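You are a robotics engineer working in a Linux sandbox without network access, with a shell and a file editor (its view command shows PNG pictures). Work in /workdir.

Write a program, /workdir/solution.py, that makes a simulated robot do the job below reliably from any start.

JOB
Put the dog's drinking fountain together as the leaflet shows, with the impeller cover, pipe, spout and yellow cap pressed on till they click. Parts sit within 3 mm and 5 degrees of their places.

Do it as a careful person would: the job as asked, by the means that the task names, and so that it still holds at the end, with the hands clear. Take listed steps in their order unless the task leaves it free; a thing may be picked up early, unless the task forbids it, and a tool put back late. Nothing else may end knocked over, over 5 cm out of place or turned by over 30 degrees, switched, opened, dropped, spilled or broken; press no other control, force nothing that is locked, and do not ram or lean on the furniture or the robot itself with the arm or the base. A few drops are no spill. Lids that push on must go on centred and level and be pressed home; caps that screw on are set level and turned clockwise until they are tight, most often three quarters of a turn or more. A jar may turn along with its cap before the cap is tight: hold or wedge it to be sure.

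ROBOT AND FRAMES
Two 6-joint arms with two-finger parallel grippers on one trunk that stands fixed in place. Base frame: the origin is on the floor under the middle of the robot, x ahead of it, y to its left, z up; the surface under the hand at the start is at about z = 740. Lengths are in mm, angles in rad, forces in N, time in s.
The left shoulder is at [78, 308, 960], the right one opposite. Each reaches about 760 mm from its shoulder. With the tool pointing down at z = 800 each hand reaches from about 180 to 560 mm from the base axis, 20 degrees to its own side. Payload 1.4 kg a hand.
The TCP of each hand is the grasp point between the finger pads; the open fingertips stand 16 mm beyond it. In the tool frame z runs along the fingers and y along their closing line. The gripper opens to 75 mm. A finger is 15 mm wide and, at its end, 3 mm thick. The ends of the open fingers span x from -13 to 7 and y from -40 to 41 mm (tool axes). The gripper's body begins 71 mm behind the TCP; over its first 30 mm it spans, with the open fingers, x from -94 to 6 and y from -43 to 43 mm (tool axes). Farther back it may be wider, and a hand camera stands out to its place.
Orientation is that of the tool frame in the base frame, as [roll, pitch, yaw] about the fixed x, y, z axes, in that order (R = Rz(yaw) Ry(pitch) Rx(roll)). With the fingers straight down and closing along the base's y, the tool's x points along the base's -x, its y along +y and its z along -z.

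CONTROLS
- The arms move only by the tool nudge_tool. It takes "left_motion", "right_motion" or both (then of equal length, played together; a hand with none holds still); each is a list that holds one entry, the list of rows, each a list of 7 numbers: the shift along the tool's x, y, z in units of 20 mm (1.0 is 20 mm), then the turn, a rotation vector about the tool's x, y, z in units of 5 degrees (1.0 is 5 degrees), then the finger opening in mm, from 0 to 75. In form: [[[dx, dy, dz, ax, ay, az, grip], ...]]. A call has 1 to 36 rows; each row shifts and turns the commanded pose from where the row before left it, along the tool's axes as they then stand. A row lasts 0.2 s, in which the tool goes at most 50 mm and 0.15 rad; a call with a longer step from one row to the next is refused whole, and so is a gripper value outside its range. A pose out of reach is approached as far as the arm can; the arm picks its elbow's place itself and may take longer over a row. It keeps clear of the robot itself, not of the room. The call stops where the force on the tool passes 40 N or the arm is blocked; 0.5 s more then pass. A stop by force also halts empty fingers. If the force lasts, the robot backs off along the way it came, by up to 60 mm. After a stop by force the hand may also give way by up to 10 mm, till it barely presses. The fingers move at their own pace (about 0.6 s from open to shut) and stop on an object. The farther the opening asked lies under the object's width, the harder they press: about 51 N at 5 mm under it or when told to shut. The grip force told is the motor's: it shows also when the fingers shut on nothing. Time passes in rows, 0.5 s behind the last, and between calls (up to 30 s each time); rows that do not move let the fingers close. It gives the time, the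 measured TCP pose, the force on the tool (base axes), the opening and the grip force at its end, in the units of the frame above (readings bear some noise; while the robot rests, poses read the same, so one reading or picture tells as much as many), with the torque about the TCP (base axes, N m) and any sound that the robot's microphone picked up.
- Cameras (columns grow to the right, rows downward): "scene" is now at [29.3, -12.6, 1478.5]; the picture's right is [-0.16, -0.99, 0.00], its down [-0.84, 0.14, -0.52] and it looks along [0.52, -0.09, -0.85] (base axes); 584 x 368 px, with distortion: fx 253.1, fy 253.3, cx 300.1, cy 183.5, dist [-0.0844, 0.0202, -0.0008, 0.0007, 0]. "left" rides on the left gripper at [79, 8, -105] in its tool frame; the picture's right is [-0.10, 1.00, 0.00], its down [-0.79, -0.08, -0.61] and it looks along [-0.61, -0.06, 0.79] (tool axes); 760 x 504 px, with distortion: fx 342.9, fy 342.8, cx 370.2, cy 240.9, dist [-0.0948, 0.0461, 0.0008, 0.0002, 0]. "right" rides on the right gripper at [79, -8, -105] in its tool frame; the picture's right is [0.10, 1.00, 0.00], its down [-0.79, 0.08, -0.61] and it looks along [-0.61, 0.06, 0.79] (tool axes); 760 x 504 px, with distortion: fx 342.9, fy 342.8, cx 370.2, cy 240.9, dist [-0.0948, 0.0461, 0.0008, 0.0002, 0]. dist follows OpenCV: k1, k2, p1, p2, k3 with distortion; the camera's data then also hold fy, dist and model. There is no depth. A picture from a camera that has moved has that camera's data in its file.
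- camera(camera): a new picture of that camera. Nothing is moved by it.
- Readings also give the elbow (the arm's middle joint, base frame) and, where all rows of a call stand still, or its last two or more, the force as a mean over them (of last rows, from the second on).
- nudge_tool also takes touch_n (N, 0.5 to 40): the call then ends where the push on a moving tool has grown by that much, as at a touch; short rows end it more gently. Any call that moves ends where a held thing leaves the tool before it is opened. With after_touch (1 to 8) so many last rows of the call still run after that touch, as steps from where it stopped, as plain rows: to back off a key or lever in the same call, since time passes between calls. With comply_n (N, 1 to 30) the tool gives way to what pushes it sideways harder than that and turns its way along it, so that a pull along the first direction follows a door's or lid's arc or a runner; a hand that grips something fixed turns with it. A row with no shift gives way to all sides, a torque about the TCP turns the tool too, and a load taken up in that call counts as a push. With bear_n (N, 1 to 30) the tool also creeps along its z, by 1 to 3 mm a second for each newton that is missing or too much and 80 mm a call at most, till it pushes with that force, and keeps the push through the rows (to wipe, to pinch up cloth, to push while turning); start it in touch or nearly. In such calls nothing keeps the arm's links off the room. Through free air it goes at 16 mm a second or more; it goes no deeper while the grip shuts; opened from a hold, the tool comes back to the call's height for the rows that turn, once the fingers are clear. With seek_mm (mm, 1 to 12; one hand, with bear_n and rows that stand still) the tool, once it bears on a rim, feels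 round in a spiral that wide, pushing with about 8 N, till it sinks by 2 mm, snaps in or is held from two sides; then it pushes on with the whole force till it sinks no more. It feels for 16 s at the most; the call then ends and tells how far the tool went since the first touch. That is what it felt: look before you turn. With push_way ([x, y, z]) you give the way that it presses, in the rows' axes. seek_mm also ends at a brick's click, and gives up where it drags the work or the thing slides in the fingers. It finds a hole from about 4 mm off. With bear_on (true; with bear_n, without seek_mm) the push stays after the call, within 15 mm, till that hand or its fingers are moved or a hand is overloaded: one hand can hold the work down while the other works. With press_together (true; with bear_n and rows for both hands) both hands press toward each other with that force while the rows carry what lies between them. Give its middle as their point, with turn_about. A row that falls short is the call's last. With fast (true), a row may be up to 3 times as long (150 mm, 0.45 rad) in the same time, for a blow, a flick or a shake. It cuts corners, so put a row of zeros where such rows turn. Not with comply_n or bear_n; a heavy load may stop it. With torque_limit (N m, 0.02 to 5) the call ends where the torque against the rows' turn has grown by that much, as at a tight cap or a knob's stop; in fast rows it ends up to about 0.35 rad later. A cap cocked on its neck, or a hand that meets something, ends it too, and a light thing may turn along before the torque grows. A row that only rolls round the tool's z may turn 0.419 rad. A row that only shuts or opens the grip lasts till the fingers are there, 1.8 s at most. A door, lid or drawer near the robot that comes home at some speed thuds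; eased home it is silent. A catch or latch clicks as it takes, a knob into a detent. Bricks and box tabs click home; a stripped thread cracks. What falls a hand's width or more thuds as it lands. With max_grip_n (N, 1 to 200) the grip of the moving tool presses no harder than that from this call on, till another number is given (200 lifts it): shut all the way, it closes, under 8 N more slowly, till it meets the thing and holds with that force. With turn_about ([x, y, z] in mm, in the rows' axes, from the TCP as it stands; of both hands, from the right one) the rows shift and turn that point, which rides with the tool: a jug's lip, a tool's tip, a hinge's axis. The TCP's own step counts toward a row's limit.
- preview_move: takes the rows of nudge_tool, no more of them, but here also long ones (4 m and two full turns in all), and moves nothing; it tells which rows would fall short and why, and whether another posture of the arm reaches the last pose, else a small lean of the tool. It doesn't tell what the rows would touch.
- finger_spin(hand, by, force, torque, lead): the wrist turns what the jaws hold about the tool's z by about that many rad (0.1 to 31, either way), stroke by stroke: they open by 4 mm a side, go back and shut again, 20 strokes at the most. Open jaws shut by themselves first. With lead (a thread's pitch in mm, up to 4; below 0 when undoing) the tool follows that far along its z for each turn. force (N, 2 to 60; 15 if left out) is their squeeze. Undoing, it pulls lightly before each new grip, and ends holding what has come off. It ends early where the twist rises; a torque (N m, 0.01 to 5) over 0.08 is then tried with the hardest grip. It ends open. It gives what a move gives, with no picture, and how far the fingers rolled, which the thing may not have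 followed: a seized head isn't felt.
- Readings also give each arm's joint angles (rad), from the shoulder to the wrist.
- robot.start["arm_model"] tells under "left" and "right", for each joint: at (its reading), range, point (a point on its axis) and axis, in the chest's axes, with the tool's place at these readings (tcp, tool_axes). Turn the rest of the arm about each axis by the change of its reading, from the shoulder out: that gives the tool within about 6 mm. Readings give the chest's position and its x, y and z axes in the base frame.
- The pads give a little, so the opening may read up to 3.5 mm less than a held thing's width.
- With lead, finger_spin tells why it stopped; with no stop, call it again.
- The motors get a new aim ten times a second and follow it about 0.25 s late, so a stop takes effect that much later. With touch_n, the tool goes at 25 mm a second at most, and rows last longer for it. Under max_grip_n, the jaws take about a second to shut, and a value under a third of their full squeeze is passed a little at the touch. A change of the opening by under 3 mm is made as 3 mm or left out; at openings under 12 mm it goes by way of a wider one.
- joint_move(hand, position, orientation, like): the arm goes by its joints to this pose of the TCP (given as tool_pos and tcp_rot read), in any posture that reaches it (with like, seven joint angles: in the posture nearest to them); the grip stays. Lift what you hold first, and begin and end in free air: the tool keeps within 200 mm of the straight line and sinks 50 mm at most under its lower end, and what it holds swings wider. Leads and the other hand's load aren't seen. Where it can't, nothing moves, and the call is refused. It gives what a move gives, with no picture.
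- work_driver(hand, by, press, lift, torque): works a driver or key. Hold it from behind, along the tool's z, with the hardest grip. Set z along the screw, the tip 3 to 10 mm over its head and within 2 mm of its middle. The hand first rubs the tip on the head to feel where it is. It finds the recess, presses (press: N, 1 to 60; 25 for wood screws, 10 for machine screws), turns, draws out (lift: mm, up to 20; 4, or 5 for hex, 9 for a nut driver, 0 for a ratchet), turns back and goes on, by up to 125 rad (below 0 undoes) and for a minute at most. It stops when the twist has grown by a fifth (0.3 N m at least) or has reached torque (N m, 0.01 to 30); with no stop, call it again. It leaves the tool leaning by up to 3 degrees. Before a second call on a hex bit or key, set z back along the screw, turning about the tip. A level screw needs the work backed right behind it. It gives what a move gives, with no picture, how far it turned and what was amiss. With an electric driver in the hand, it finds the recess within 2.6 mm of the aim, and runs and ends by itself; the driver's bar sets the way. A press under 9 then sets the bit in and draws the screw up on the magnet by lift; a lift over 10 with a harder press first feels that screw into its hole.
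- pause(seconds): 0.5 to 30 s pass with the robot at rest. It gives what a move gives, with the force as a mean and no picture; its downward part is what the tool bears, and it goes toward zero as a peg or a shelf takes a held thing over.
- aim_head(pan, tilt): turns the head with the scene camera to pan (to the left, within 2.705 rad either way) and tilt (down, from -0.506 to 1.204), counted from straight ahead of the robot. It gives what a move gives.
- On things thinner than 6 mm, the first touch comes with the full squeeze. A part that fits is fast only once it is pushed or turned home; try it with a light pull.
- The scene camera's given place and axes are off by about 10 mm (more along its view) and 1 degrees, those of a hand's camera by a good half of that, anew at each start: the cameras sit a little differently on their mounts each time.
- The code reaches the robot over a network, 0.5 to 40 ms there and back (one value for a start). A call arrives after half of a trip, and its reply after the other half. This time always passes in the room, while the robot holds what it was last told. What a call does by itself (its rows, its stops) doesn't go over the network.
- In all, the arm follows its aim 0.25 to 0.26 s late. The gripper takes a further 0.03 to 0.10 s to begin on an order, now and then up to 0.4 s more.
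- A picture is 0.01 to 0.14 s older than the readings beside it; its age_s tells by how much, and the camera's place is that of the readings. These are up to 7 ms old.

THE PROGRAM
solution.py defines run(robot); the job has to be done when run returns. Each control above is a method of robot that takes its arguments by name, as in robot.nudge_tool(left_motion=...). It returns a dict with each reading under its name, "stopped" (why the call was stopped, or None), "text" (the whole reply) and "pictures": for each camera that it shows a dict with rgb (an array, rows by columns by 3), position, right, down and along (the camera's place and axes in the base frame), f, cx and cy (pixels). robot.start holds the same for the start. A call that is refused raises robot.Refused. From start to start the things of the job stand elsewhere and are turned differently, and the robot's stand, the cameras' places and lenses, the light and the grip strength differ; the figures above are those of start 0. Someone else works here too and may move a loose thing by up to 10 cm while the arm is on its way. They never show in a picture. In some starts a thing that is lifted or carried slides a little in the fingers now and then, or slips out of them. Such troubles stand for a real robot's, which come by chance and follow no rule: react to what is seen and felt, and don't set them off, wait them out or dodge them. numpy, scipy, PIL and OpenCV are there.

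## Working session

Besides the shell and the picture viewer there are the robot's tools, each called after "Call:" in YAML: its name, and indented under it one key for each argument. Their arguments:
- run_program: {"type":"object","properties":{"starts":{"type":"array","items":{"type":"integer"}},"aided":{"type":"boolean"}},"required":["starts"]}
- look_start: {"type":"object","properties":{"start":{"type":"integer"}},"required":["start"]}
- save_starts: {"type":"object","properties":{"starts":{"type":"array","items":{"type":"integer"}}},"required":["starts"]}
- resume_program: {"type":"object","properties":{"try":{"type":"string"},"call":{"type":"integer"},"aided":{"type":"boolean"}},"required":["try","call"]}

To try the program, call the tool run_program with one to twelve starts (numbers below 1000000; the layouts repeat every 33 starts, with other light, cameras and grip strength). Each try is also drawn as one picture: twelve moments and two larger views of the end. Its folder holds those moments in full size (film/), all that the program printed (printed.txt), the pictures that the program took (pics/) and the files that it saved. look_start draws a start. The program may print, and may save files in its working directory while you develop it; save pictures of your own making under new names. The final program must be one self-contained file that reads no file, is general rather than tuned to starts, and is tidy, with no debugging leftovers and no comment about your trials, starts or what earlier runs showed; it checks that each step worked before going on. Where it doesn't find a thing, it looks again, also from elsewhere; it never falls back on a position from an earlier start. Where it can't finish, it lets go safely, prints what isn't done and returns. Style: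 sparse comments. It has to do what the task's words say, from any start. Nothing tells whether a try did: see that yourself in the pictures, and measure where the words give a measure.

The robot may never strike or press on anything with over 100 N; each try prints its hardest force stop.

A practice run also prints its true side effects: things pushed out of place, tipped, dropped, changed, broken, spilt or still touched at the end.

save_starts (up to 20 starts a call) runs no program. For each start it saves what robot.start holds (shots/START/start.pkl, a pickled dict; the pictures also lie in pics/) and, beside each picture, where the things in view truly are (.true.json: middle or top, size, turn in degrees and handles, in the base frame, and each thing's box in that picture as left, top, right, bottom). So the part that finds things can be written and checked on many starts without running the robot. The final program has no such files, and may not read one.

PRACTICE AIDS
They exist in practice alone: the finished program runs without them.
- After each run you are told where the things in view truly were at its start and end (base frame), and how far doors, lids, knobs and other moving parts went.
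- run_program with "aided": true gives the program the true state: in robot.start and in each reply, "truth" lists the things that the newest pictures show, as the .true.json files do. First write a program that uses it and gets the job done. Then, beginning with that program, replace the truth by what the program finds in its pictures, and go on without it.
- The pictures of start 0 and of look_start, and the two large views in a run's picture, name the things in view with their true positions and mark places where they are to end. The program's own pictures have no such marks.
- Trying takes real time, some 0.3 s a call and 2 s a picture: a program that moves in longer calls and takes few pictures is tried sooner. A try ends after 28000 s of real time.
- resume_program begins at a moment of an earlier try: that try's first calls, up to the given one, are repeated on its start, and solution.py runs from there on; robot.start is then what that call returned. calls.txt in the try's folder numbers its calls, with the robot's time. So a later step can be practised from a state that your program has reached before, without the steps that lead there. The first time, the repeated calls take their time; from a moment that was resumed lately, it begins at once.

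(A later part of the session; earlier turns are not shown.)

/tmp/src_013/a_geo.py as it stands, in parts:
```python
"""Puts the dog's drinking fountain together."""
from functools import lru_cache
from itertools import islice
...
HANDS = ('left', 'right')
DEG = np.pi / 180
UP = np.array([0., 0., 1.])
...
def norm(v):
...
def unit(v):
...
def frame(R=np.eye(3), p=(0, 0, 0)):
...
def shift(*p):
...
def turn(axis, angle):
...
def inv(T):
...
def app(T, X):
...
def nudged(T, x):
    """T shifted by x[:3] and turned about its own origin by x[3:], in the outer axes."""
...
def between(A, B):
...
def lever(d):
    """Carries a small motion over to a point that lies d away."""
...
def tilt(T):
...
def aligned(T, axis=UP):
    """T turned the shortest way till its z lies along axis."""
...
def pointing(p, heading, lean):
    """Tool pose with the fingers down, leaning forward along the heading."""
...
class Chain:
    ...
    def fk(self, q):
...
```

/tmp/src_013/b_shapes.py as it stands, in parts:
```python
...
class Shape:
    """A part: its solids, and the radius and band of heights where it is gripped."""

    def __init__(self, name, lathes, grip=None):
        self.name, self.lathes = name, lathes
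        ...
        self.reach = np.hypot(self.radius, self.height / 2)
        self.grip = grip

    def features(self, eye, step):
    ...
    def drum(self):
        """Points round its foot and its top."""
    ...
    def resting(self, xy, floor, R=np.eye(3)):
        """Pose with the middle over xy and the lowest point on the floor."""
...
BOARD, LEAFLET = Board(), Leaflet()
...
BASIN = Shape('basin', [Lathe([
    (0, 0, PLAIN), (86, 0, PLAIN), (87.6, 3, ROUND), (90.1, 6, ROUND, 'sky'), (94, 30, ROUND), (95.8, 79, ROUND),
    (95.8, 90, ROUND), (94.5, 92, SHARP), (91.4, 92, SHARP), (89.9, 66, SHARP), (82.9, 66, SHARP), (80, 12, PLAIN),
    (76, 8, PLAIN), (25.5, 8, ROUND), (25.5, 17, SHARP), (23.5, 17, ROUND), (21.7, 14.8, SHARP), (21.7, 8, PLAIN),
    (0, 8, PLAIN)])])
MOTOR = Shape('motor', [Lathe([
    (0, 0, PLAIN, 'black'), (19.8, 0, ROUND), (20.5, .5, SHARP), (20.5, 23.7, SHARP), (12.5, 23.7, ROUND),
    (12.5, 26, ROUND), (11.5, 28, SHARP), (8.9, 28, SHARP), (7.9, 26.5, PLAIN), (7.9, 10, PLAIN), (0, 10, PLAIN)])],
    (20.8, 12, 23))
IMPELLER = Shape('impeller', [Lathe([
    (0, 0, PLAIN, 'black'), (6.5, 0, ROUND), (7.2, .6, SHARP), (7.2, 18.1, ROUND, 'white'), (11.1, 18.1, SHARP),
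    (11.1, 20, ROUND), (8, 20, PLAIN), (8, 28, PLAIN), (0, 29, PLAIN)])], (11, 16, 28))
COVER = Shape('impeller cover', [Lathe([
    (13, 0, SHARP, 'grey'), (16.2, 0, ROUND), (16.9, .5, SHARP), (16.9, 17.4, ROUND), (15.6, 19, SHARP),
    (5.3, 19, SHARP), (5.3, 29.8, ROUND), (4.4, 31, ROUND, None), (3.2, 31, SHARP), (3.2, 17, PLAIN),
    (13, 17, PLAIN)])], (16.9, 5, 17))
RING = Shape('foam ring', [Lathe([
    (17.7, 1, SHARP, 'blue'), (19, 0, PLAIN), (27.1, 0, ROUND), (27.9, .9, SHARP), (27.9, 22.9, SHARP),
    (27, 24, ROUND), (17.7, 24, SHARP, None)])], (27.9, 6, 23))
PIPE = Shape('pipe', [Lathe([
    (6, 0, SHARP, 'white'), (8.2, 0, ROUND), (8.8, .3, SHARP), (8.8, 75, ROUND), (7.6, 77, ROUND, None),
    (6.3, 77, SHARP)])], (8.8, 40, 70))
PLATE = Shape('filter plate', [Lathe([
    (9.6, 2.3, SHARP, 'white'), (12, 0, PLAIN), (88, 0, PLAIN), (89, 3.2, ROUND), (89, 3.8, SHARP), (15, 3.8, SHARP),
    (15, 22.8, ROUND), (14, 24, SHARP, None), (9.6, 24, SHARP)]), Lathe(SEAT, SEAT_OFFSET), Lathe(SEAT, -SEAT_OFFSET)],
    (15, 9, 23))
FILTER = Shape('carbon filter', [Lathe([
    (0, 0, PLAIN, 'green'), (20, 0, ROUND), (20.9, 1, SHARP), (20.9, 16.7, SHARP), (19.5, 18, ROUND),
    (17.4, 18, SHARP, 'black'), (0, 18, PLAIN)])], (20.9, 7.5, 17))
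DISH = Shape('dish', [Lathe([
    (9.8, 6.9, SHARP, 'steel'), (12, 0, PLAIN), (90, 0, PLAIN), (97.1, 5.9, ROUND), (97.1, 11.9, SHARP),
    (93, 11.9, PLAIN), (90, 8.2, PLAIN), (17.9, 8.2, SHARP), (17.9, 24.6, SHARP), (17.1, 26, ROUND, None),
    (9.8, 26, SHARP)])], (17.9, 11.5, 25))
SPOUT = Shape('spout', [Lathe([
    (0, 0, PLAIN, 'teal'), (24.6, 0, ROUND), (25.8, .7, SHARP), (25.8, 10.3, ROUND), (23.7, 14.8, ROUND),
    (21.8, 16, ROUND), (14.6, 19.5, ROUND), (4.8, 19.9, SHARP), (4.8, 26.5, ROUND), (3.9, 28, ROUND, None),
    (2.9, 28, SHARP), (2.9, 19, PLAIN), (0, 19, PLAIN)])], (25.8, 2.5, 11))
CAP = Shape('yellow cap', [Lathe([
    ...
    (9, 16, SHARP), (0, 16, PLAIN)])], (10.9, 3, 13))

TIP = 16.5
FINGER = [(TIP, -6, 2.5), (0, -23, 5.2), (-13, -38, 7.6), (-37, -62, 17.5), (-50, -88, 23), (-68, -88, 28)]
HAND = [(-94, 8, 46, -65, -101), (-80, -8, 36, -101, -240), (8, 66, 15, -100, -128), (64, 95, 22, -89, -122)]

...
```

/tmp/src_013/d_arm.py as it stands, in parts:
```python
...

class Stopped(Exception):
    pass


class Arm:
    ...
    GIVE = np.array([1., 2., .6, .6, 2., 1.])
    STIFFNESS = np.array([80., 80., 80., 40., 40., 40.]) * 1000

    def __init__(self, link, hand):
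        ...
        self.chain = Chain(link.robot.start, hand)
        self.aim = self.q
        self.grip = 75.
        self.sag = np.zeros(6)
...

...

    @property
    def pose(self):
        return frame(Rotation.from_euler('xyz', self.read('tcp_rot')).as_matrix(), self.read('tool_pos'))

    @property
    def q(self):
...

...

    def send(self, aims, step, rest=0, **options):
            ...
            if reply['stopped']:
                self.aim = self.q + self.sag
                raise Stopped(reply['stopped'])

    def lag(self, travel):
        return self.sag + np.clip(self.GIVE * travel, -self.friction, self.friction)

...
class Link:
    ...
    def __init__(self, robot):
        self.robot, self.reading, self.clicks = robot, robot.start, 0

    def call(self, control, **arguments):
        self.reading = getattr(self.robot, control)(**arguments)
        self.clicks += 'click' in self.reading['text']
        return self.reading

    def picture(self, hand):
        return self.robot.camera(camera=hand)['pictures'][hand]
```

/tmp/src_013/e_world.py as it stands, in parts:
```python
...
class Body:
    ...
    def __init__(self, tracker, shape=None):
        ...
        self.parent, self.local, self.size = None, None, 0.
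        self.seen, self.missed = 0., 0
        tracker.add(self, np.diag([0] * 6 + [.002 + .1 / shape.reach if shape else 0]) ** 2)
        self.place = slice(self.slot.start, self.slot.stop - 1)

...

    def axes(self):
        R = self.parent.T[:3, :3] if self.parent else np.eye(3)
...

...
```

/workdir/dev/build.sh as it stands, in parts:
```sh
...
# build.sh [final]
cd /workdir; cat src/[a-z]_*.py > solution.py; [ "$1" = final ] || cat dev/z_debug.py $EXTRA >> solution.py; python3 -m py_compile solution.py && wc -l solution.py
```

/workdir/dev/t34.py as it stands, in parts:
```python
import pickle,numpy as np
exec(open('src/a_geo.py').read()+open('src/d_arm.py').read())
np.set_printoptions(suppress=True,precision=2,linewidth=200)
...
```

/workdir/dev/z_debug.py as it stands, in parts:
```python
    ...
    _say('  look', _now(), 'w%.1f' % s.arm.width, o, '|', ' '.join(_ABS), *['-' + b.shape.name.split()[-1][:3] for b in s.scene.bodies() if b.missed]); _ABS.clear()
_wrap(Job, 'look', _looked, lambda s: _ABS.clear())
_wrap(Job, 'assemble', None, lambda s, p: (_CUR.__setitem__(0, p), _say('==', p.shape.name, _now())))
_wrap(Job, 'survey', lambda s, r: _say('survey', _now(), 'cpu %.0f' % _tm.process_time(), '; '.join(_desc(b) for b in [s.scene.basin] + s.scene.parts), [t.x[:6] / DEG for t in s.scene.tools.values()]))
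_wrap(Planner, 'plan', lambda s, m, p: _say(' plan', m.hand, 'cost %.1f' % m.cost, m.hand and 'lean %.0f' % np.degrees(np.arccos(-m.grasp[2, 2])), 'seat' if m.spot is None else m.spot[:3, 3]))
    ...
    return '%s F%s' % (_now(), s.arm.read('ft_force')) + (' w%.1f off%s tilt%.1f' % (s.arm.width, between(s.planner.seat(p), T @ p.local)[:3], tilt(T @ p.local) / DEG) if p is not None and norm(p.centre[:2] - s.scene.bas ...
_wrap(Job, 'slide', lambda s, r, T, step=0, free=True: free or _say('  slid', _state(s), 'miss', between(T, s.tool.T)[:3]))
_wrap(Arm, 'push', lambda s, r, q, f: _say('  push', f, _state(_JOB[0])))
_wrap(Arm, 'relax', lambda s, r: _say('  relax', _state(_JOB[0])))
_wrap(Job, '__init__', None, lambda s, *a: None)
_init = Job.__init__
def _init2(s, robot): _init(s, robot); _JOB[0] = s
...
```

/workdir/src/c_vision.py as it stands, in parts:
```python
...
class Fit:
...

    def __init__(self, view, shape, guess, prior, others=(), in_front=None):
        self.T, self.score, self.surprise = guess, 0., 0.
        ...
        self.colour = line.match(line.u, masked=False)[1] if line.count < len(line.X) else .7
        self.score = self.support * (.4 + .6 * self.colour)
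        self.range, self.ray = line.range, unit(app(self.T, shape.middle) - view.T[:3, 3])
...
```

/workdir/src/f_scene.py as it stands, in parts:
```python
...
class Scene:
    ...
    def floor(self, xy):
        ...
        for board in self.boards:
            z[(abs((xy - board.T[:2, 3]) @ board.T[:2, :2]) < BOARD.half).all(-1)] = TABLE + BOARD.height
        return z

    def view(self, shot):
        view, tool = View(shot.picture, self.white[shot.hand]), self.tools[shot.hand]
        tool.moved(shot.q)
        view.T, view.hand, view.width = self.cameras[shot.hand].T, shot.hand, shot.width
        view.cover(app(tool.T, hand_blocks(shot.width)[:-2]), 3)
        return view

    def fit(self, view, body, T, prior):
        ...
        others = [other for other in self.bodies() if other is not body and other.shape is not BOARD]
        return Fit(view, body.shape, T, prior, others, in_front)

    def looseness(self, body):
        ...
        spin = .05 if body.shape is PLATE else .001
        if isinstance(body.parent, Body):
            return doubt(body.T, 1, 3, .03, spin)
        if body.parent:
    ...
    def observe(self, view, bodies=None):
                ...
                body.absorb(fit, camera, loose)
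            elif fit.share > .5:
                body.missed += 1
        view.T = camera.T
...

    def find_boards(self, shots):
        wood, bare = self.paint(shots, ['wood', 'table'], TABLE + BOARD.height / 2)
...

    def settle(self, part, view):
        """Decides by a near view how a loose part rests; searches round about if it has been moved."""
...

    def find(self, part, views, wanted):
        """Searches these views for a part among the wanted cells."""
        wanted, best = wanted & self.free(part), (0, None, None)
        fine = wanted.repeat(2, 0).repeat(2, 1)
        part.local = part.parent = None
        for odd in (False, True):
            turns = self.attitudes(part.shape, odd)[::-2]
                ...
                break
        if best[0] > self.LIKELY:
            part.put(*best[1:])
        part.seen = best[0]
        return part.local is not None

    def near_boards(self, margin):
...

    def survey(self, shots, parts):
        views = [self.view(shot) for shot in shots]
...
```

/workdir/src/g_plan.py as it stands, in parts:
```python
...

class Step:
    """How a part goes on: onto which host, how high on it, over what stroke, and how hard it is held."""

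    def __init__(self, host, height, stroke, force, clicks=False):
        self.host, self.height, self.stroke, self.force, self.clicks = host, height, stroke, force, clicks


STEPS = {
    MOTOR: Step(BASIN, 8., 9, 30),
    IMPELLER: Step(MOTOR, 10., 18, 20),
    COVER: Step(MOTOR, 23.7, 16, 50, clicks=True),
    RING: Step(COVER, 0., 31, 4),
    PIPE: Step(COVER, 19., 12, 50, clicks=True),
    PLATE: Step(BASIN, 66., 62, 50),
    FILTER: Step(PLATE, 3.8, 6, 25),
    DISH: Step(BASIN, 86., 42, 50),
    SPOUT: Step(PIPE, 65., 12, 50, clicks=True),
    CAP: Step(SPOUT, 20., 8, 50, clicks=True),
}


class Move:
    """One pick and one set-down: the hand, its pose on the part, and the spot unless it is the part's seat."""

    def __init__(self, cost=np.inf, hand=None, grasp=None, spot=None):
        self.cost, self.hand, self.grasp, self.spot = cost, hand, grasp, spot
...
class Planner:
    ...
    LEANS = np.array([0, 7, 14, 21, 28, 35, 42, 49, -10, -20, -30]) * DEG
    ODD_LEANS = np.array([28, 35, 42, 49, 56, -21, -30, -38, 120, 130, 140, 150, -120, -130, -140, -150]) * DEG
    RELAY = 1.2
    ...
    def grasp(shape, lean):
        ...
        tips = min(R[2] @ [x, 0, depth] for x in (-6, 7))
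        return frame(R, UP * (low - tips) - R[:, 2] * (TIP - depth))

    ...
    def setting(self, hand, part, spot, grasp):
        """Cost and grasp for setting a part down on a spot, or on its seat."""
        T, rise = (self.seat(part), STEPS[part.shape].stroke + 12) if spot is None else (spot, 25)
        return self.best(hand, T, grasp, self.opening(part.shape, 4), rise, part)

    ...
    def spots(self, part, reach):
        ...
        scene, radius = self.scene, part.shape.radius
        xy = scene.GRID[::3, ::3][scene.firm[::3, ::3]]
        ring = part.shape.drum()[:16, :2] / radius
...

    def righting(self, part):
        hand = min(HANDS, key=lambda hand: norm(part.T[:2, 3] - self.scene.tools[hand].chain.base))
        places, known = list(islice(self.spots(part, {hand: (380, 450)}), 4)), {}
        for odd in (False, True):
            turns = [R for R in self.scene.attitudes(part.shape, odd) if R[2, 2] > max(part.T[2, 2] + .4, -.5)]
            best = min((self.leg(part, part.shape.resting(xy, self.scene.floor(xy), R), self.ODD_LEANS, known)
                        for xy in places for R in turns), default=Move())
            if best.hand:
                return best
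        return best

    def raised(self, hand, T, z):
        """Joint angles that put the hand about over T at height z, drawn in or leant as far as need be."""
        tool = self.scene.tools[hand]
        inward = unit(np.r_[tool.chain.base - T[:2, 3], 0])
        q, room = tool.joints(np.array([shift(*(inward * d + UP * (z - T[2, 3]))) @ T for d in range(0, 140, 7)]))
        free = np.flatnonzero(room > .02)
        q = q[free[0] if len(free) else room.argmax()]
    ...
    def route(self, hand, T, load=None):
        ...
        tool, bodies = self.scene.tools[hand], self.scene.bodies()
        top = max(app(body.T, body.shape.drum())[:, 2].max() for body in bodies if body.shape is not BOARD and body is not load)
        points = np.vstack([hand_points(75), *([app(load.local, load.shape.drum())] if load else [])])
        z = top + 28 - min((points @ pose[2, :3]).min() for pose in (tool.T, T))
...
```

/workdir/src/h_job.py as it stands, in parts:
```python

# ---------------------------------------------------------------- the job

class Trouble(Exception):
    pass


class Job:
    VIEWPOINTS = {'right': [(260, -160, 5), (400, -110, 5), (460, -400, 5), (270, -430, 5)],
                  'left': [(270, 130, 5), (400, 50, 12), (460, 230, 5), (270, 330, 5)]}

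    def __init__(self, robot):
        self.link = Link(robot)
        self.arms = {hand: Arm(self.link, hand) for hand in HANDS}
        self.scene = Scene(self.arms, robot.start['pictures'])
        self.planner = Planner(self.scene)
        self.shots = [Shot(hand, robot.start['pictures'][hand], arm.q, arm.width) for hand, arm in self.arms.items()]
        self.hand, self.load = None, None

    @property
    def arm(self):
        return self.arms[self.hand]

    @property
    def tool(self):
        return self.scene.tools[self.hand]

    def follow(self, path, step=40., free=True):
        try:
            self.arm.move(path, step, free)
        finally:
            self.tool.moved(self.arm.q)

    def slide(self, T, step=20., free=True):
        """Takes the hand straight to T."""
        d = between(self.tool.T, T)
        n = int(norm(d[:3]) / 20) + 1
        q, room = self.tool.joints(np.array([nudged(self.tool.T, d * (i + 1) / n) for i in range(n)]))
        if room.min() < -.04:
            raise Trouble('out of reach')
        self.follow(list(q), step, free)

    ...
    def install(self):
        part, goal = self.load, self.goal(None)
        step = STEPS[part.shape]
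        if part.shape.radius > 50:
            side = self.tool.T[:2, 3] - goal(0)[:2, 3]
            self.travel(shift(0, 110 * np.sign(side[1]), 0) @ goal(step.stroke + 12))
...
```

```bash
cd /workdir; cp /tmp/src_013/c_vision.py src/; python3 - <<'E'
def sub(p,*pairs):
    s=open(p).read()
    for a,b in pairs:
        assert s.count(a)==1,(p,a,s.count(a))
        s=s.replace(a,b)
    open(p,'w').write(s)
open('dev/sub.py','w').write('''def sub(p,*pairs):
    p='/workdir/'+p;s=open(p).read()
    for a,b in pairs:
        assert s.count(a)==1,(p,a,s.count(a))
        s=s.replace(a,b)
    open(p,'w').write(s)
def cut(p,a,b,new):
    """replaces from a up to (not including) b"""
    p='/workdir/'+p;s=open(p).read();assert s.count(a)==1,(a,s.count(a));i=s.index(a);j=s.index(b,i+1) if b else len(s)
    open(p,'w').write(s[:i]+new+s[j:])
''')
E
cd dev; python3 - <<'E'
from sub import *
sub('src/b_shapes.py',
('''    """A part: its solids, and the radius and band of heights where it is gripped."""

    def __init__(self, name, lathes, grip=None):''','''    """A part: its solids, and the half width and band of heights where it is gripped; a ring is taken by its wall."""

    def __init__(self, name, lathes, grip=None, wall=0.):'''),
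("        self.grip = grip\n","        self.grip, self.wall = grip, wall\n"),
("(27.9, 6, 23))","(5.1, 16, 24), wall=22.5)"))
sub('src/c_vision.py',
("def __init__(self, view, shape, guess, prior, others=(), in_front=None):","def __init__(self, view, shape, guess, prior, others=(), in_front=None, by_colour=.6):"),
("(.4 + .6 * self.colour)","(1 - by_colour + by_colour * self.colour)"))
sub('src/d_arm.py',
("[80., 80., 80., 40., 40., 40.]","[80., 80., 80., 16., 11., 10.]"),
("        self.aim = self.q\n","        self.aim, self.synced = self.q, False\n"),
("                self.aim = self.q + self.sag\n","                self.aim, self.synced = self.q + self.sag, False\n"),
("    def lag(self, travel):",'''    def sync(self):
        """Makes the commanded pose known, which it isn't at first and after a stop. Only in free air."""
        T = self.chain.fk(self.aim)
        with suppress(self.link.robot.Refused):
            self.link.call('joint_move', hand=self.hand, position=T[:3, 3].tolist(), like=self.read('joint angles').tolist(),
                           orientation=Rotation.from_matrix(T[:3, :3]).as_euler('xyz').tolist())
            self.synced = True

    def lag(self, travel):'''),
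("self.reading, self.clicks = robot, robot.start, 0","self.reading, self.snaps = robot, robot.start, 0"),
("""        self.reading = getattr(self.robot, control)(**arguments)
        self.clicks += 'click' in self.reading['text']
        return self.reading
""","""        reply = getattr(self.robot, control)(**arguments)
        self.snaps += any(sound in str(reply.get('heard')) for sound in ('snap', 'click'))
        if control != 'camera':
            self.reading = reply
        return reply
"""),
("self.robot.camera(camera=hand)['pictures']","self.call('camera', camera=hand)['pictures']"),
("class Stopped(Exception):\n    pass","class Trouble(Exception):\n    \"\"\"A step did not work.\"\"\""),
("raise Stopped(reply['stopped'])","raise Trouble(reply['stopped'])"))
sub('src/a_geo.py',("from functools","from contextlib import suppress\nfrom functools"))

sub('src/f_scene.py',
("""TABLE + BOARD.height
        return z
""","""TABLE + BOARD.height
        if self.basin.local is not None:
            decks = [8.] + [DECKS[part.shape] for part in self.parts if part.seated and part.shape in DECKS]
            z[norm(xy - self.basin.T[:2, 3]) < BASIN.radius] = TABLE + max(decks)
        return z

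    def in_basin(self, part):
        return norm(part.centre[:2] - self.basin.T[:2, 3]) < BASIN.radius
"""),
("return Fit(view, body.shape, T, prior, others, in_front)","return Fit(view, body.shape, T, prior, others, in_front, .25 if body.parent else .6)"),
("        if isinstance(body.parent, Body):\n","        if body.seated:\n"),
("            elif fit.share > .5:\n","            elif fit.share > .5 or body is self.basin and fit.count > 80:\n"),
("    def find_boards(self, shots):",'''    def follow_basin(self, view):
        """Searches round about for a basin that is not where it was."""
        T = self.basin.T
        fits = [self.fit(view, self.basin, shift(x, y, 0) @ T, doubt(T, 20, .5, .003))
                for x in range(-90, 91, 45) for y in range(-90, 91, 45)]
        fit = max(fits, key=lambda fit: fit.score * (fit.count > 60))
        if fit.score > self.SURE and fit.count > 60:
            self.basin.put(BASIN.resting(fit.T[:2, 3], TABLE, T[:3, :3]), doubt(T, 4, .05, .001))
            self.observe(view)

    def find_boards(self, shots):'''),
("        part.local = part.parent = None\n",""),
('''    def find(self, part, views, wanted):
        """Searches these views for a part among the wanted cells."""''','''    def find(self, part, views, wanted, least=LIKELY):
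        """Searches these views for a loose part among the wanted cells."""'''),
("""        if best[0] > self.LIKELY:
            part.put(*best[1:])
        part.seen = best[0]
        return part.local is not None
""","""        if best[0] > least:
            part.put(*best[1:])
            part.seen = best[0]
        return best[0] > least
"""))
cut('src/f_scene.py',"    def settle(self","    def find(self",'''    def settle(self, part, view, least=LIKELY):
        """Decides by a near view how a loose part rests, searching round about if it has moved; tells if it is seen."""
        xy, tracked = part.centre[:2], 0 if part.missed else part.seen
        if tracked and self.in_basin(part):
            return True
        score, T, prior = max((self.judge(part, xy, [view], odd) for odd in (False, True)), key=lambda found: found[0])
        if max(score, tracked) < self.SURE:
            if not self.find(part, [view], norm(self.GRID - xy) < 150, max(least, tracked)):
                return tracked > 0
        elif part.missed or score > tracked + .02 and T[:3, 2] @ part.T[:3, 2] < np.cos(8 * DEG):
            part.put(T, prior)
        else:
            return True
        self.observe(view, [part])
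        return True

    def free(self, part):
        """Cells in which no other thing stands; the basin counts as open once the part has been carried."""
        cells = np.ones(self.GRID.shape[:2], bool)
        if self.leaflet is not None:
            local = (self.GRID - self.leaflet[:2, 3]) @ self.leaflet[:2, :2]
            cells = (local[..., 0] < 0) | (abs(local[..., 1]) > 215 + local[..., 0])
        for other in self.bodies():
            if other is not part and other.shape is not BOARD and other.parent is None:
                distance = norm(self.GRID - other.centre[:2])
                cells &= (distance > other.shape.radius + .4 * part.shape.radius) | \\
                    (other is self.basin and part.carried) & (distance < 88 - .4 * part.shape.radius)
        return cells

''')
cut('src/f_scene.py',"    def survey(self",None,'''    def survey(self, shots, parts, margin):
        views = [self.view(shot) for shot in shots]
        order = (RING, SPOUT, CAP, FILTER, DISH, PLATE, MOTOR, COVER, IMPELLER, PIPE)
        for part in sorted(parts, key=lambda part: order.index(part.shape)):
            self.find(part, views, self.near_boards(margin / 2 if part.shape is PIPE else margin))
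        doubtful = [part for part in parts if part.local is None or part.seen < self.SURE]
        for shot in shots:
            self.observe(self.view(shot))
        return doubtful
''')
sub('src/b_shapes.py',("\nTIP = 16.5\n","DECKS = {PLATE: 69.8, DISH: 94.2}\n\nTIP = 16.5\n"))
sub('src/e_world.py',
("        self.seen, self.missed = 0., 0\n","        self.seen, self.missed, self.carried, self.clicked = 0., 0, False, False\n"),
("    def axes(self):","    @property\n    def seated(self):\n        return isinstance(self.parent, Body)\n\n    def axes(self):"))

cut('src/g_plan.py',"class Step:","class Move:",'''class Step:
    """How a part goes on: onto which host, how high on it, over what stroke, and how hard it is held.

    top is the radius and height at which fingertips can press on it; short is how far above its seat it is let go."""

    def __init__(self, host, height, stroke, force, top, clicks=False, short=0.):
        self.host, self.height, self.stroke, self.force = host, height, stroke, force
        self.top, self.clicks, self.short = top, clicks, short


STEPS = {
    MOTOR: Step(BASIN, 8., 9, 40, (15.5, 23.7)),
    IMPELLER: Step(MOTOR, 10., 18, 20, (3, 28)),
    COVER: Step(MOTOR, 23.7, 16, 50, (9.5, 19), clicks=True),
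    RING: Step(COVER, 0., 19, 8, (21, 24), short=5.),
    PIPE: Step(COVER, 19., 12, 50, (5.8, 77), clicks=True),
    PLATE: Step(BASIN, 66., 62, 50, (19, 3.8)),
    FILTER: Step(PLATE, 3.8, 6, 25, (16, 18)),
    DISH: Step(BASIN, 86., 42, 50, (22, 8.2)),
    SPOUT: Step(PIPE, 65., 12, 50, (9, 19.8), clicks=True),
    CAP: Step(SPOUT, 20., 8, 50, (3, 16), clicks=True),
}


''')
sub('src/g_plan.py',
("np.array([28, 35, 42, 49, 56, -21, -30, -38, 120, 130, 140, 150, -120, -130, -140, -150]) * DEG","np.outer([42, 49, 56, 63, 135, 143, 151], [1, -1]).ravel() * DEG"),
("""        return frame(R, UP * (low - tips) - R[:, 2] * (TIP - depth))""","""        return frame(R, UP * (low - tips) + R @ [3 * (shape.wall > 0), shape.wall, depth - TIP])"""),
("""        T, rise = (self.seat(part), STEPS[part.shape].stroke + 12) if spot is None else (spot, 25)
""","""        step = STEPS[part.shape]
        T, rise = (shift(0, 0, step.short) @ self.seat(part), step.stroke + 14) if spot is None else (spot, 25)
"""),
("""        xy = scene.GRID[::3, ::3][scene.firm[::3, ::3]]""","""        xy = scene.GRID[::3, ::3][scene.firm[::3, ::3]]"""))
cut('src/g_plan.py',"    def righting(self","    def raised(self",'''    def righting(self, part):
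        """A move that turns a fallen part upright, or on its side; it may be let go askew, to tip the rest of the way."""
        shape, known, best = part.shape, {}, Move()
        hand = min(HANDS, key=lambda hand: norm(part.T[:2, 3] - self.scene.tools[hand].chain.base))
        places = list(islice(self.spots(part, {hand: (350, 430)}), 3))
        slack = .5 * np.arctan2(shape.lathes[0].a[shape.lathes[0].a[:, 1] < 1, 0].max(), shape.height / 2)
        goals = [0, slack / 2, slack] if tilt(part.T) < 125 * DEG else np.array([90, 100, 110]) * DEG
        for penalty, angle in zip((0, .5, 1), goals):
            for xy in places:
                for yaw in np.arange(12 if angle else 1) * np.pi / 6:
                    spot = shape.resting(xy, self.scene.floor(xy), (turn(2, yaw) @ turn(1, angle))[:3, :3])
                    move = self.leg(part, spot, self.ODD_LEANS, known)
                    move.cost += penalty
                    best = min(best, move)
        return best

''')
open('../src/h_job.py','w').write('''

# ---------------------------------------------------------------- the job

class Hands:
    """Moving and looking with one hand at a time."""
    VIEWPOINTS = {'right': [(260, -160, 5), (400, -110, 5), (460, -400, 5), (270, -430, 5)],
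                  'left': [(270, 130, 5), (400, 50, 12), (460, 230, 5), (270, 330, 5)]}
    TOURS = [(0, 0, 0), (45, -45, 0), (-20, 55, .35), (60, 30, -.35)]

    def __init__(self, robot):
        self.link = Link(robot)
        self.arms = {hand: Arm(self.link, hand) for hand in HANDS}
        self.scene = Scene(self.arms, robot.start['pictures'])
        self.planner = Planner(self.scene)
        self.hand, self.load, self.tours = None, None, 0

    @property
    def arm(self):
        return self.arms[self.hand]

    @property
    def tool(self):
        return self.scene.tools[self.hand]

    def follow(self, path, step=40., free=True):
        try:
            self.arm.move(path, step, free)
        finally:
            self.tool.moved(self.arm.q)

    def slide(self, T, step=20., free=True):
        """Takes the hand straight to T."""
        d = between(self.tool.T, T)
        n = int(norm(d[:3]) / 20) + 1
        q, room = self.tool.joints(np.array([nudged(self.tool.T, d * (i + 1) / n) for i in range(n)]))
        if room.min() < -.04:
            raise Trouble('it is out of reach')
        self.follow(list(q), step, free)

    def rise(self, by, step=14.):
        self.follow([self.planner.raised(self.hand, self.tool.T, self.tool.T[2, 3] + by * f) for f in (.5, 1)], step)

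    def travel(self, T):
        """Takes the hand over everything to above T."""
        path = self.planner.route(self.hand, T, self.load)
        if not self.arm.synced:
            self.follow(path[:1])
            self.arm.sync()
        self.follow(path)

    def viewpoint(self, x, y, lean, heading=0.):
        away = np.array([x, y]) - self.arm.chain.base
        return pointing([x, y, TABLE + 245], .6 * np.arctan2(away[1], away[0]) + heading, lean * DEG)

    def withdraw(self):
        self.travel(self.viewpoint(250, np.sign(self.arm.chain.base[1]) * 420, 5))

    def use(self, hand):
        if self.hand not in (None, hand):
            self.withdraw()
        self.hand = hand

    def shoot(self):
        return Shot(self.hand, self.link.picture(self.hand), self.arm.q, self.arm.width)

    def look(self):
        view = self.scene.view(self.shoot())
        self.scene.observe(view)
        if self.scene.basin.missed:
            self.scene.follow_basin(view)
        return view

    def tour(self):
        """Pictures of the whole table, from other places each time."""
        shots, (dx, dy, heading) = [], self.TOURS[self.tours % len(self.TOURS)]
        self.tours += 1
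        for hand, points in self.VIEWPOINTS.items():
            self.use(hand)
            self.arm.grip = 0.
            for x, y, lean in points:
                self.travel(self.viewpoint(x + dx, y + dy, lean, heading))
                shots.append(self.shoot())
        return shots

    def catch_up(self):
        for hand, arm in self.arms.items():
            self.scene.tools[hand].moved(arm.q)

    def survey(self):
        scene = self.scene
        shots = [Shot(hand, self.link.robot.start['pictures'][hand], arm.q, arm.width) for hand, arm in self.arms.items()]
        for _ in self.TOURS:
            shots += self.tour()
            scene.balance(shots)
            if scene.find_basin(shots):
                break
        else:
            raise Trouble('the basin is not to be seen')
        scene.find_boards(shots)
        scene.find_leaflet(shots)
        doubtful = scene.survey(shots, scene.parts, 130)
        self.catch_up()
        if doubtful:
            scene.survey(shots + self.tour(), doubtful, 130)
            self.catch_up()

    def search(self, part):
        self.scene.survey(self.tour(), [part], 400)
        self.catch_up()
        if part.local is None:
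            raise Trouble('it is not to be seen')


class Job(Hands):
    """Picks the parts up and puts them on, checking each."""
    FORCES = (7, 12, 17, 22, 27, 32)

    def inspect(self, part):
        """Looks at a loose part from near by, and makes sure how it and its neighbours rest."""
        view = self.look()
        if not self.scene.settle(part, view):
            part.local = None
            raise Trouble('it is not where it was')
        for other in self.scene.parts:
            if other.missed and other.local is not None and not other.parent and norm(other.centre - part.centre) < 200:
                self.scene.settle(other, view, Scene.SURE + .05)

    def approach(self, part):
        """Brings an open hand over a loose part; returns the move once a near look has borne it out."""
        move = self.planner.plan(part)
        for _ in range(5):
            before = part.T
            self.use(move.hand or self.planner.nearest(part))
            self.arm.grip = self.planner.opening(part.shape, 6)
            above = part.T @ move.grasp if move.hand else self.viewpoint(*part.centre[:2], 10)
            self.travel(above)
            self.inspect(part)
            move = self.planner.plan(part)
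            if norm(between(before, part.T)[:3]) < 12 and move.hand in (self.hand, None):
                break
        if move.hand != self.hand:
            raise Trouble('there is no way to take it')
        if norm(between(above, part.T @ move.grasp)[3:]) > .3:
            self.travel(part.T @ move.grasp)
        return move

    def pick(self, part):
        """Takes a loose part up; returns the spot that it is to go to, or None for its seat."""
        move = self.approach(part)
        way = part.T[:3, 2] if tilt(part.T) < 40 * DEG else UP
        height = min(part.shape.height - part.shape.grip[1] + 8, 35) if way is not UP else part.shape.radius + 12
        self.slide(shift(*way * height) @ part.T @ move.grasp, 30)
        for _ in range(3):
            self.look()
            if part.missed:
                raise Trouble('it has moved')
            if norm(between(self.tool.T, part.T @ move.grasp)[:3]) < 1.5:
                break
            self.slide(part.T @ move.grasp, 12)
        self.arm.fingers(0, STEPS[part.shape].force)
        self.take(part)
        self.rise(22, 12)
        self.check_load()
        return move.spot

    def take(self, part):
        """Notes the part as held: the pads have centred it and set its axis square to the closing line."""
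        shape, T = part.shape, inv(self.tool.T) @ part.T
        band = UP * np.mean(shape.grip[1:])
        at = app(T, band)
        at[1] = np.sign(at[1]) * shape.wall
        T = aligned(T, unit(T[:3, 2] * [1, 0, 1]))
        T = self.tool.T @ shift(*at - app(T, band)) @ T
        A = lever(T[:3, 3] - app(T, band)) @ block_diag(*[self.tool.T[:3, :3]] * 2)
        prior = A @ np.diag([2, 1.5, 1, .05, .05, .01] if shape.wall else [.8, .3, .8, .01, .025, .01]) ** 2 @ A.T
        part.put(T, prior + doubt(T, 0, 0, 0, .04 * (shape is PLATE)), self.tool)
        self.load, part.carried = part, True

    def holds(self):
        return self.arm.width > self.load.shape.grip[0] * .5

    def check_load(self):
        """Makes sure that the load is still held, and how."""
        part = self.load
        if not self.holds():
            raise Trouble('it slipped from the fingers')
        view = self.look()
        if part.missed:
            part.loosen(4 * self.scene.looseness(part))
            self.scene.observe(view, [part])

    def release(self, parent):
        part = self.load
        self.arm.fingers(self.planner.opening(part.shape, 4), 50)
        self.tool.moved(self.arm.q)
        part.put(part.T, doubt(part.T, 1.2, 1.5 + STEPS[part.shape].short, .02, .02 * (part.shape is PLATE) + .001), parent)
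        self.load = None
        self.rise(part.shape.height - part.shape.grip[1] + 6)

    def goal(self, spot):
        """The hand's pose, by height, that brings the load over a spot or over its seat."""
        part = self.load
        grasp = self.planner.setting(self.hand, part, spot, inv(part.local))[1]
        if grasp is None:
            return None
        spin = grasp @ part.local

        def pose(height):
            return shift(0, 0, height) @ (self.planner.seat(part) if spot is None else spot) @ spin @ inv(part.local)
        return pose

    def park(self, spot=None):
        """Sets the load down on the table: on this spot if it can, else on another."""
        part = self.load
        goal = spot is not None and self.goal(spot) or self.goal(self.planner.refuge(self.hand, part))
        if not goal:
            raise Trouble('there is no way to set it down')
        self.travel(goal(25))
        self.slide(goal(14), 25)
        self.check_load()
        self.slide(goal(-2), 6, False)
        self.arm.relax()
        self.release(None)
        self.rise(50, 30)
        self.inspect(part)

    def offset(self, part):
        """How far a part is to the side of its seat, and above it."""
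        d = between(self.planner.seat(part), part.T)
        return norm(d[:2]), d[2]

    def engaged(self, part):
        side, gap = self.offset(part)
        return side < 3.5 and gap < STEPS[part.shape].stroke - 2

    def in_place(self, part):
        side, gap = self.offset(part)
        return side < 2.5 and gap + .7 * tilt(part.T) * part.shape.radius < 2.5 and part.clicked >= STEPS[part.shape].clicks

    def press(self, part, T, gap):
        """Lowers the hand to T and pushes, harder and harder, till the part is home; stops early on a rim."""
        step, heard = STEPS[part.shape], self.link.snaps
        try:
            self.slide(shift(0, 0, -1.5) @ T, 6, False)
            for force in self.FORCES[:1] if step.short else self.FORCES:
                left = self.tool.T[2, 3] - T[2, 3]
                if (self.link.snaps > heard if step.clicks else left < gap) or force > 12 and left > step.stroke - 2:
                    break
                self.arm.push(self.tool.joints(T)[0], -force * UP)
                self.tool.moved(self.arm.q)
            self.arm.relax()
            self.tool.moved(self.arm.q)
        finally:
            part.clicked |= self.link.snaps > heard
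            host = self.planner.host(part)
            host.loosen(.1 * self.scene.looseness(host))

    def hover(self, goal, height):
        """Comes down to this height over the seat, looking and correcting on the way."""
        for k, extra in enumerate((11, 5, 0, 0, 0)):
            self.slide(goal(height + extra), 10 if k else 25)
            self.check_load()
            if not extra and self.offset(self.load)[0] < .9:
                break

    def install(self):
        """Brings the load onto its seat and lets go of it there."""
        part, step = self.load, STEPS[self.load.shape]
        goal = self.goal(None)
        if not goal:
            return self.park()
        if part.shape.radius > 50:
            self.travel(shift(0, 110 * np.sign(self.tool.T[1, 3] - goal(0)[1, 3]), 0) @ goal(step.stroke))
            self.check_load()
        self.travel(goal(step.stroke + 14))
        self.check_load()
        for _ in range(4):
            goal = self.goal(None)
            if not goal or part.missed:
                break
            self.hover(goal, step.stroke + 3)
            if step.stroke > 30:
                self.slide(goal(step.stroke - 12), 6, False)
                self.check_load()
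                if not self.engaged(part):
                    continue
            self.press(part, goal(step.short), .6)
            part.loosen(.2 * self.scene.looseness(part))
            self.check_load()
            if self.engaged(part) or part.clicked:
                self.release(self.planner.host(part))
                return self.look()
        self.park()

    def tamp(self, part):
        """Presses a part that is on its seat home with the fingertips."""
        (radius, height), R = STEPS[part.shape].top, self.tool.T[:3, :3]
        tip = R @ [.5 - np.clip(60 * R[2, 0], -6.5, 6.5), 0, TIP]
        self.arm.grip = 2. * radius
        for above in (12, 5):
            self.slide(frame(R, app(part.T, UP * (height + above)) - tip), 12)
            self.look()
        self.press(part, frame(R, app(part.T, UP * height) - tip - UP * self.offset(part)[1]), -2)
        self.rise(20)
        part.loosen(.5 * self.scene.looseness(part))
        self.look()

    def recover(self, part):
        """Gets the hand clear after trouble, and looks for a part that has left it."""
        self.tool.moved(self.arm.q)
        dropped = self.load and not self.holds()
        if dropped:
            self.load, xy = None, part.centre[:2]
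            part.put(part.shape.resting(xy, self.scene.floor(xy)), doubt(part.T, 5, 3, .05))
            part.missed = 1
            self.arm.grip = self.planner.opening(part.shape, 6)
            self.link.call('pause', seconds=1.5)
        self.rise(30)
        if part.local is not None and not part.parent:
            self.travel(self.tool.T)
            self.inspect(part)

    def assemble(self, part):
        """Goes on till the part is seen in its place."""
        reason = 'it does not go home'
        for _ in range(14):
            try:
                if part.local is None:
                    self.search(part)
                if self.load or not part.seated:
                    spot = None if self.load else self.pick(part)
                    if spot is None and part.local[2, 2] < 0:
                        self.install()
                    else:
                        self.park(spot)
                elif self.engaged(part) and not part.missed:
                    self.tamp(part)
                else:
                    part.put(part.T, self.scene.looseness(part))
            except Trouble as trouble:
                reason = str(trouble)
                with suppress(Trouble):
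                    self.recover(part)
            if part.seated and not part.missed and self.in_place(part):
                return
        raise Trouble(f'{part.shape.name}: {reason}')

    def finish(self):
        """Lets go of whatever is still held and draws the hand back."""
        if self.load:
            with suppress(Trouble):
                self.park()
        if self.load:
            with suppress(Trouble):
                self.slide(shift(0, 0, self.scene.floor(self.load.centre[:2]) - self.load.T[2, 3]) @ self.tool.T, 6, False)
            self.release(None)
        self.withdraw()

    def run(self):
        left = list(self.scene.parts)
        try:
            self.survey()
            while left:
                self.assemble(left[0])
                left.pop(0)
        except Trouble as trouble:
            print(f'Stopped ({trouble}). Not put on:', ', '.join(part.shape.name for part in left))
        with suppress(Trouble):
            self.finish()


def run(robot):
    Job(robot).run()
''')
sub('src/g_plan.py',
("        hand = min(HANDS, key=lambda hand: norm(part.T[:2, 3] - self.scene.tools[hand].chain.base))\n        places = list(islice(self.spots(part, {hand: (350, 430)}), 3))","        places = list(islice(self.spots(part, {self.nearest(part): (350, 430)}), 3))"),
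("    def righting(self",'''    def nearest(self, part):
        return min(HANDS, key=lambda hand: norm(part.T[:2, 3] - self.scene.tools[hand].chain.base))

    def refuge(self, hand, part):
        """A spot on which the hand can set its load down, upright or else as it hangs."""
        for R in (np.eye(3), part.T[:3, :3]):
            for xy in islice(self.spots(part, {hand: (280, 420)}), 8):
                spot = part.shape.resting(xy, self.scene.floor(xy), R)
                if self.setting(hand, part, spot, inv(part.local))[1] is not None:
                    return spot
        raise Trouble('there is no room to set it down')

    def righting(self'''),
("""        top = max(app(body.T, body.shape.drum())[:, 2].max() for body in bodies if body.shape is not BOARD and body is not load)
""","""        top = max([TABLE + 92] + [app(body.T, body.shape.drum())[:, 2].max() for body in bodies
                                  if body.shape is not BOARD and body is not load])
"""))
sub('dev/z_debug.py',
("_wrap(Job, 'look',","_wrap(Hands, 'look',"),("_wrap(Job, 'survey',","_wrap(Hands, 'survey',"),("_wrap(Job, 'slide',","_wrap(Hands, 'slide',"),
("_wrap(Job, '__init__', None, lambda s, *a: None)\n","""_wrap(Trouble, '__init__', lambda s, r, *a: _say(' TROUBLE', *a, _JOB[0] and _now()))
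_wrap(Hands, 'tour', None, lambda s: _say(' tour', _now()))
_wrap(Job, 'tamp', None, lambda s, p: _say(' TAMP', _now()))
_wrap(Job, 'park', None, lambda s, *a: _say(' park', _now(), *[x[:3, 3] for x in a if x is not None]))
_wrap(Job, 'take', lambda s, r, p: _say(' took', _now(), 'w%.1f' % s.arm.width))
_wrap(Job, 'release', None, lambda s, p: _say(' release', _now()))
_wrap(Job, 'assemble', lambda s, r, p: _say(' OK', p.shape.name, _now(), between(s.planner.seat(p), p.T)[:3], 't%.1f' % (tilt(p.T) / DEG)))
_wrap(Scene, 'follow_basin', lambda s, r, v: _say(' BASIN', _desc(s.basin)))
"""))
E
cd ..; dev/build.sh; cat dev/mock.py | head -40; OMP_NUM_THREADS=1 python3 dev/t25.py 8 19 9 17 15 2>&1 | cut -c1-260
```

```text
1846 solution.py
# crude offline smoke test: perfect arms, survey pictures replayed from a run
import sys;sys.path.insert(0,'/workdir/dev')
import lib,pickle,numpy as np
from lib import *
ns={};exec(compile(open('/workdir/solution.py').read(),'solution.py','exec'),ns)
L=pickle.load(open('/workdir/runs/010_start33/log.pkl','rb'))
os.environ['DEVLOG']='/workdir/out/mock.txt'
class R:
    class Refused(Exception):pass
    logname='/workdir/out/mock.txt'
    def __init__(s):s.start=L['start'];s.r={k:v for k,v in s.start.items() if k!='pictures'};s.k=0
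    def nudge_tool(s,**kw):
        for h in HANDS:
            if h+'_motion' in kw:
                T=tool(s.r,h)
                for row in kw[h+'_motion'][0]:
                    assert norm(np.array(row[:3]))*20<=50 and norm(np.array(row[3:6]))*5*DEG<=.15
                    T=T@frame(rod(np.array(row[3:6])*5*DEG),np.array(row[:3])*20)
                s.r=dict(s.r);s.r[h+'_tool_pos']=T[:3,3];s.r[h+'_tcp_rot']=Rotation.from_matrix(T[:3,:3]).as_euler('xyz');s.r[h+'_width']=row[6]
                if s.k<8:s.r.update(L['log'][s.k]['r'])
        s.r['stopped']=None;s.r['text']='';return s.r
    def camera(s,camera):
        s.k+=1;return {'pictures':{camera:L['log'][min(s.k-1,7)]['pic']}}
ns['run'](R());print(open('/workdir/out/mock.txt').read())
8 2s otor:r14(0.9) ller:r14(0.4) over:r21(1.3) ring:r7(0.3) pipe:l21(1.6)r0(0.0) late:l35(0.7) lter:r35(1.1) lter:l27(0.9) dish:r7(0.2) pout:r0(0.3)  cap:r151(6.4)FAIL leaf 999
19 1s otor:r14(0.6) ller:l21(0.5) over:l21(1.0) ring:r7(0.3) pipe:l27(1.3) late:l27(0.5) lter:l27(1.5) lter:r21(1.1) dish:r7(0.2) pout:r0(0.4)  cap:FAIL leaf 46
9 1s otor:r14(0.8) ller:l49(1.4)r14(0.3) over:l21(1.1) ring:r7(0.3) pipe:l27(1.3) late:l27(0.6) lter:r27(0.9) lter:r21(0.6) dish:r21(0.5) pout:r0(0.2)  cap:r0(0.0) leaf 999
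17 1s otor:l14(0.4) ller:l7(0.2) over:l7(0.3) ring:r7(0.3) pipe:l7(0.3) late:l14(0.3) lter:l14(0.5) lter:l7(0.6) dish:r0(0.1) pout:r0(0.2)  cap:r0(0.0) leaf 33
15 1s otor:r14(0.4) ller:r27(0.7) over:r14(0.7) ring:r7(0.4) pipe:l49(2.3)r0(0.2) late:l27(2.0)r7(0.2) lter:l0(1.7)r14(0.5) lter:r21(0.6) dish:r35(0.8) pout:r49(2.3)  cap:r0(0.5) leaf 999
```

```bash
cd /workdir; python3 - <<'E'
import sys;sys.path.insert(0,'dev')
from sub import *
sub('dev/mock.py',("    def camera(s,camera):","    def joint_move(s,**kw):\n        s.r=dict(s.r,stopped=None);return s.r\n    def pause(s,**kw):\n        return s.r\n    def camera(s,camera):"))
E
OMP_NUM_THREADS=1 timeout 200 python3 dev/mock.py 2>&1 | tail -3 | cut -c1-200; cut -c1-160 out/mock.txt | head -20
```

```text
end cpu 127 #97 t14

 tour #0 t0
survey #21 t14 cpu 46 basin [ 506.5 -131.7  786. ] t0.0 s0.52; motor [378.   74.7 762.2] t0.8 s0.54; impeller [375.5 178.2 763.4] t0.9 s0.58; cover [530.   45.6
== motor #21 t14
 plan right cost 0.4 lean 14 seat
  look #24 t14 w53.6 motor [378.   74.7 762.2] t0.8 s0.54 | 
 settle motor [378.   74.7 762.2] t0.8 s0.54
 plan right cost 0.4 lean 14 seat
  look #26 t14 w53.6 motor [378.   74.7 762.2] t0.8 s0.54 | 
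  look #28 t14 w53.6 motor [378.   74.7 762.2] t0.8 s0.54 | 
  look #30 t14 w53.6 motor [378.   74.7 762.2] t0.8 s0.54 MISS1 |  -mot -cov
 TROUBLE it has moved #30 t14
  look #33 t14 w53.6 motor [378.   74.7 762.2] t0.8 s0.54 MISS2 |  -boa -mot -imp -cov -pip -fil
 find motor [380.9 -44.2 758.5] t91.3 s0.40
 settle motor [382.3 -44.5 756.9] t91.6 s0.42
 find cover [529.9  45.6 763.8] t1.1 s0.60 MISS2
 settle cover [529.9  45.6 763.8] t1.1 s0.60 MISS2
 plan right cost 5.7 lean 63 [332.  -69.5 749.2]
  look #35 t14 w53.6 motor [382.3 -44.5 756.9] t91.6 s0.42 |  -boa -imp -cov -pip -pla -fil -fil
 find motor [382.3 -44.5 756.9] t91.6 s0.42
 settle motor [382.3 -44.5 756.9] t91.6 s0.42
```

Call:
run_program:
  starts: [17,22]
  aided: true

```text
start 17: the program ran to its end; ended at 441 s after 287 calls; force stops 0; side effects: none; picture: runs/015_start17/film.png
truly, at the start (base frame, mm): fountain basin middle [383.0, -41.0, 786.0], turned 176.0 degrees; pump motor middle [271.0, 144.0, 763.0], turned 146.0 degrees; pump impeller middle [351.0, 246.0, 763.0], turned -65.0 degrees; foam ring middle [339.0, -207.0, 761.0], turned 153.0 degrees; filter plate middle [426.0, 381.0, 761.0], turned -81.0 degrees; carbon filter middle [273.0, 347.0, 758.0], turned 15.0 degrees; carbon filter middle [351.0, 142.0, 758.0], turned -125.0 degrees; drinking dish middle [322.0, -402.0, 762.0], turned -31.0 degrees; impeller cover middle [434.0, 237.0, 764.0], turned 44.0 degrees; riser pipe middle [495.0, 146.0, 788.0], turned -82.0 degrees; dome spout middle [481.0, -205.0, 763.0], turned -165.0 degrees; spout cap middle [491.0, -280.0, 757.0], turned -124.0 degrees; drying board middle [380.0, 240.0, 744.0], turned -82.0 degrees; drying board middle [376.0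, -321.0, 744.0], turned -87.0 degrees; leaflet middle [671.0, 24.0, 873.0], turned -90.0 degrees
truly, at the end (base frame, mm): fountain basin middle [383.0, -41.0, 786.0], turned 176.0 degrees; foam ring middle [373.0, -45.0, 794.0], turned 153.0 degrees; filter plate middle [426.0, 381.0, 761.0], turned -81.0 degrees; carbon filter middle [273.0, 347.0, 758.0], turned 15.0 degrees; carbon filter middle [351.0, 142.0, 758.0], turned -125.0 degrees; drinking dish middle [322.0, -402.0, 762.0], turned -31.0 degrees; impeller cover middle [383.0, -41.0, 788.0], turned 10.0 degrees; riser pipe middle [495.0, 146.0, 788.0], turned -82.0 degrees; dome spout middle [481.0, -205.0, 763.0], turned -165.0 degrees; spout cap middle [491.0, -280.0, 757.0], turned -124.0 degrees; drying board middle [376.0, -321.0, 744.0], turned -87.0 degrees; drying board middle [380.0, 240.0, 744.0], turned -82.0 degrees
Stopped (foam ring: there is no way to take it). Not put on: foam ring, pipe, filter plate, carbon filter, carbon filter, dish, spout, yellow cap

start 22: the program ran to its end; ended at 392 s after 372 calls; force stops 0; side effects: none; picture: runs/015_start22/film.png
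truly, at the start (base frame, mm): fountain basin middle [382.0, -36.0, 786.0], turned 54.0 degrees; pump motor middle [294.0, 145.0, 763.0], turned -90.0 degrees; pump impeller middle [299.0, 192.0, 763.0], turned 98.0 degrees; foam ring middle [297.0, -229.0, 761.0], turned -89.0 degrees; filter plate middle [467.0, 324.0, 761.0], turned -57.0 degrees; carbon filter middle [267.0, 378.0, 758.0], turned -66.0 degrees; carbon filter middle [299.0, 304.0, 758.0], turned 24.0 degrees; drinking dish middle [465.0, -439.0, 760.0], turned 85.0 degrees; impeller cover middle [446.0, 150.0, 764.0], turned 74.0 degrees; riser pipe middle [489.0, 140.0, 788.0], turned -90.0 degrees; dome spout middle [482.0, -222.0, 763.0], turned -89.0 degrees; spout cap middle [269.0, -330.0, 757.0], turned 23.0 degrees; drying board middle [389.0, 250.0, 744.0], turned -90.0 degrees; drying board middle [388.0, -328.0, 744.0], turned -89.0 degrees; leaflet middle [684.0, -52.0, 873.0], turned -93.0 degrees
truly, at the end (base frame, mm): fountain basin middle [382.0, -36.0, 786.0], turned 54.0 degrees; filter plate middle [381.0, -36.0, 818.0], turned -115.0 degrees; carbon filter middle [360.0, -84.0, 819.0], turned -153.0 degrees; carbon filter middle [404.0, 10.0, 819.0], turned 24.0 degrees; drinking dish middle [382.0, -37.0, 839.0], turned 167.0 degrees; riser pipe middle [382.0, -36.0, 830.0], turned -113.0 degrees; dome spout middle [382.0, -36.0, 870.0], turned -56.0 degrees; spout cap middle [382.0, -36.0, 884.0], turned 73.0 degrees; drying board middle [388.0, -328.0, 744.0], turned -89.0 degrees; drying board middle [389.0, 250.0, 744.0], turned -90.0 degrees
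```

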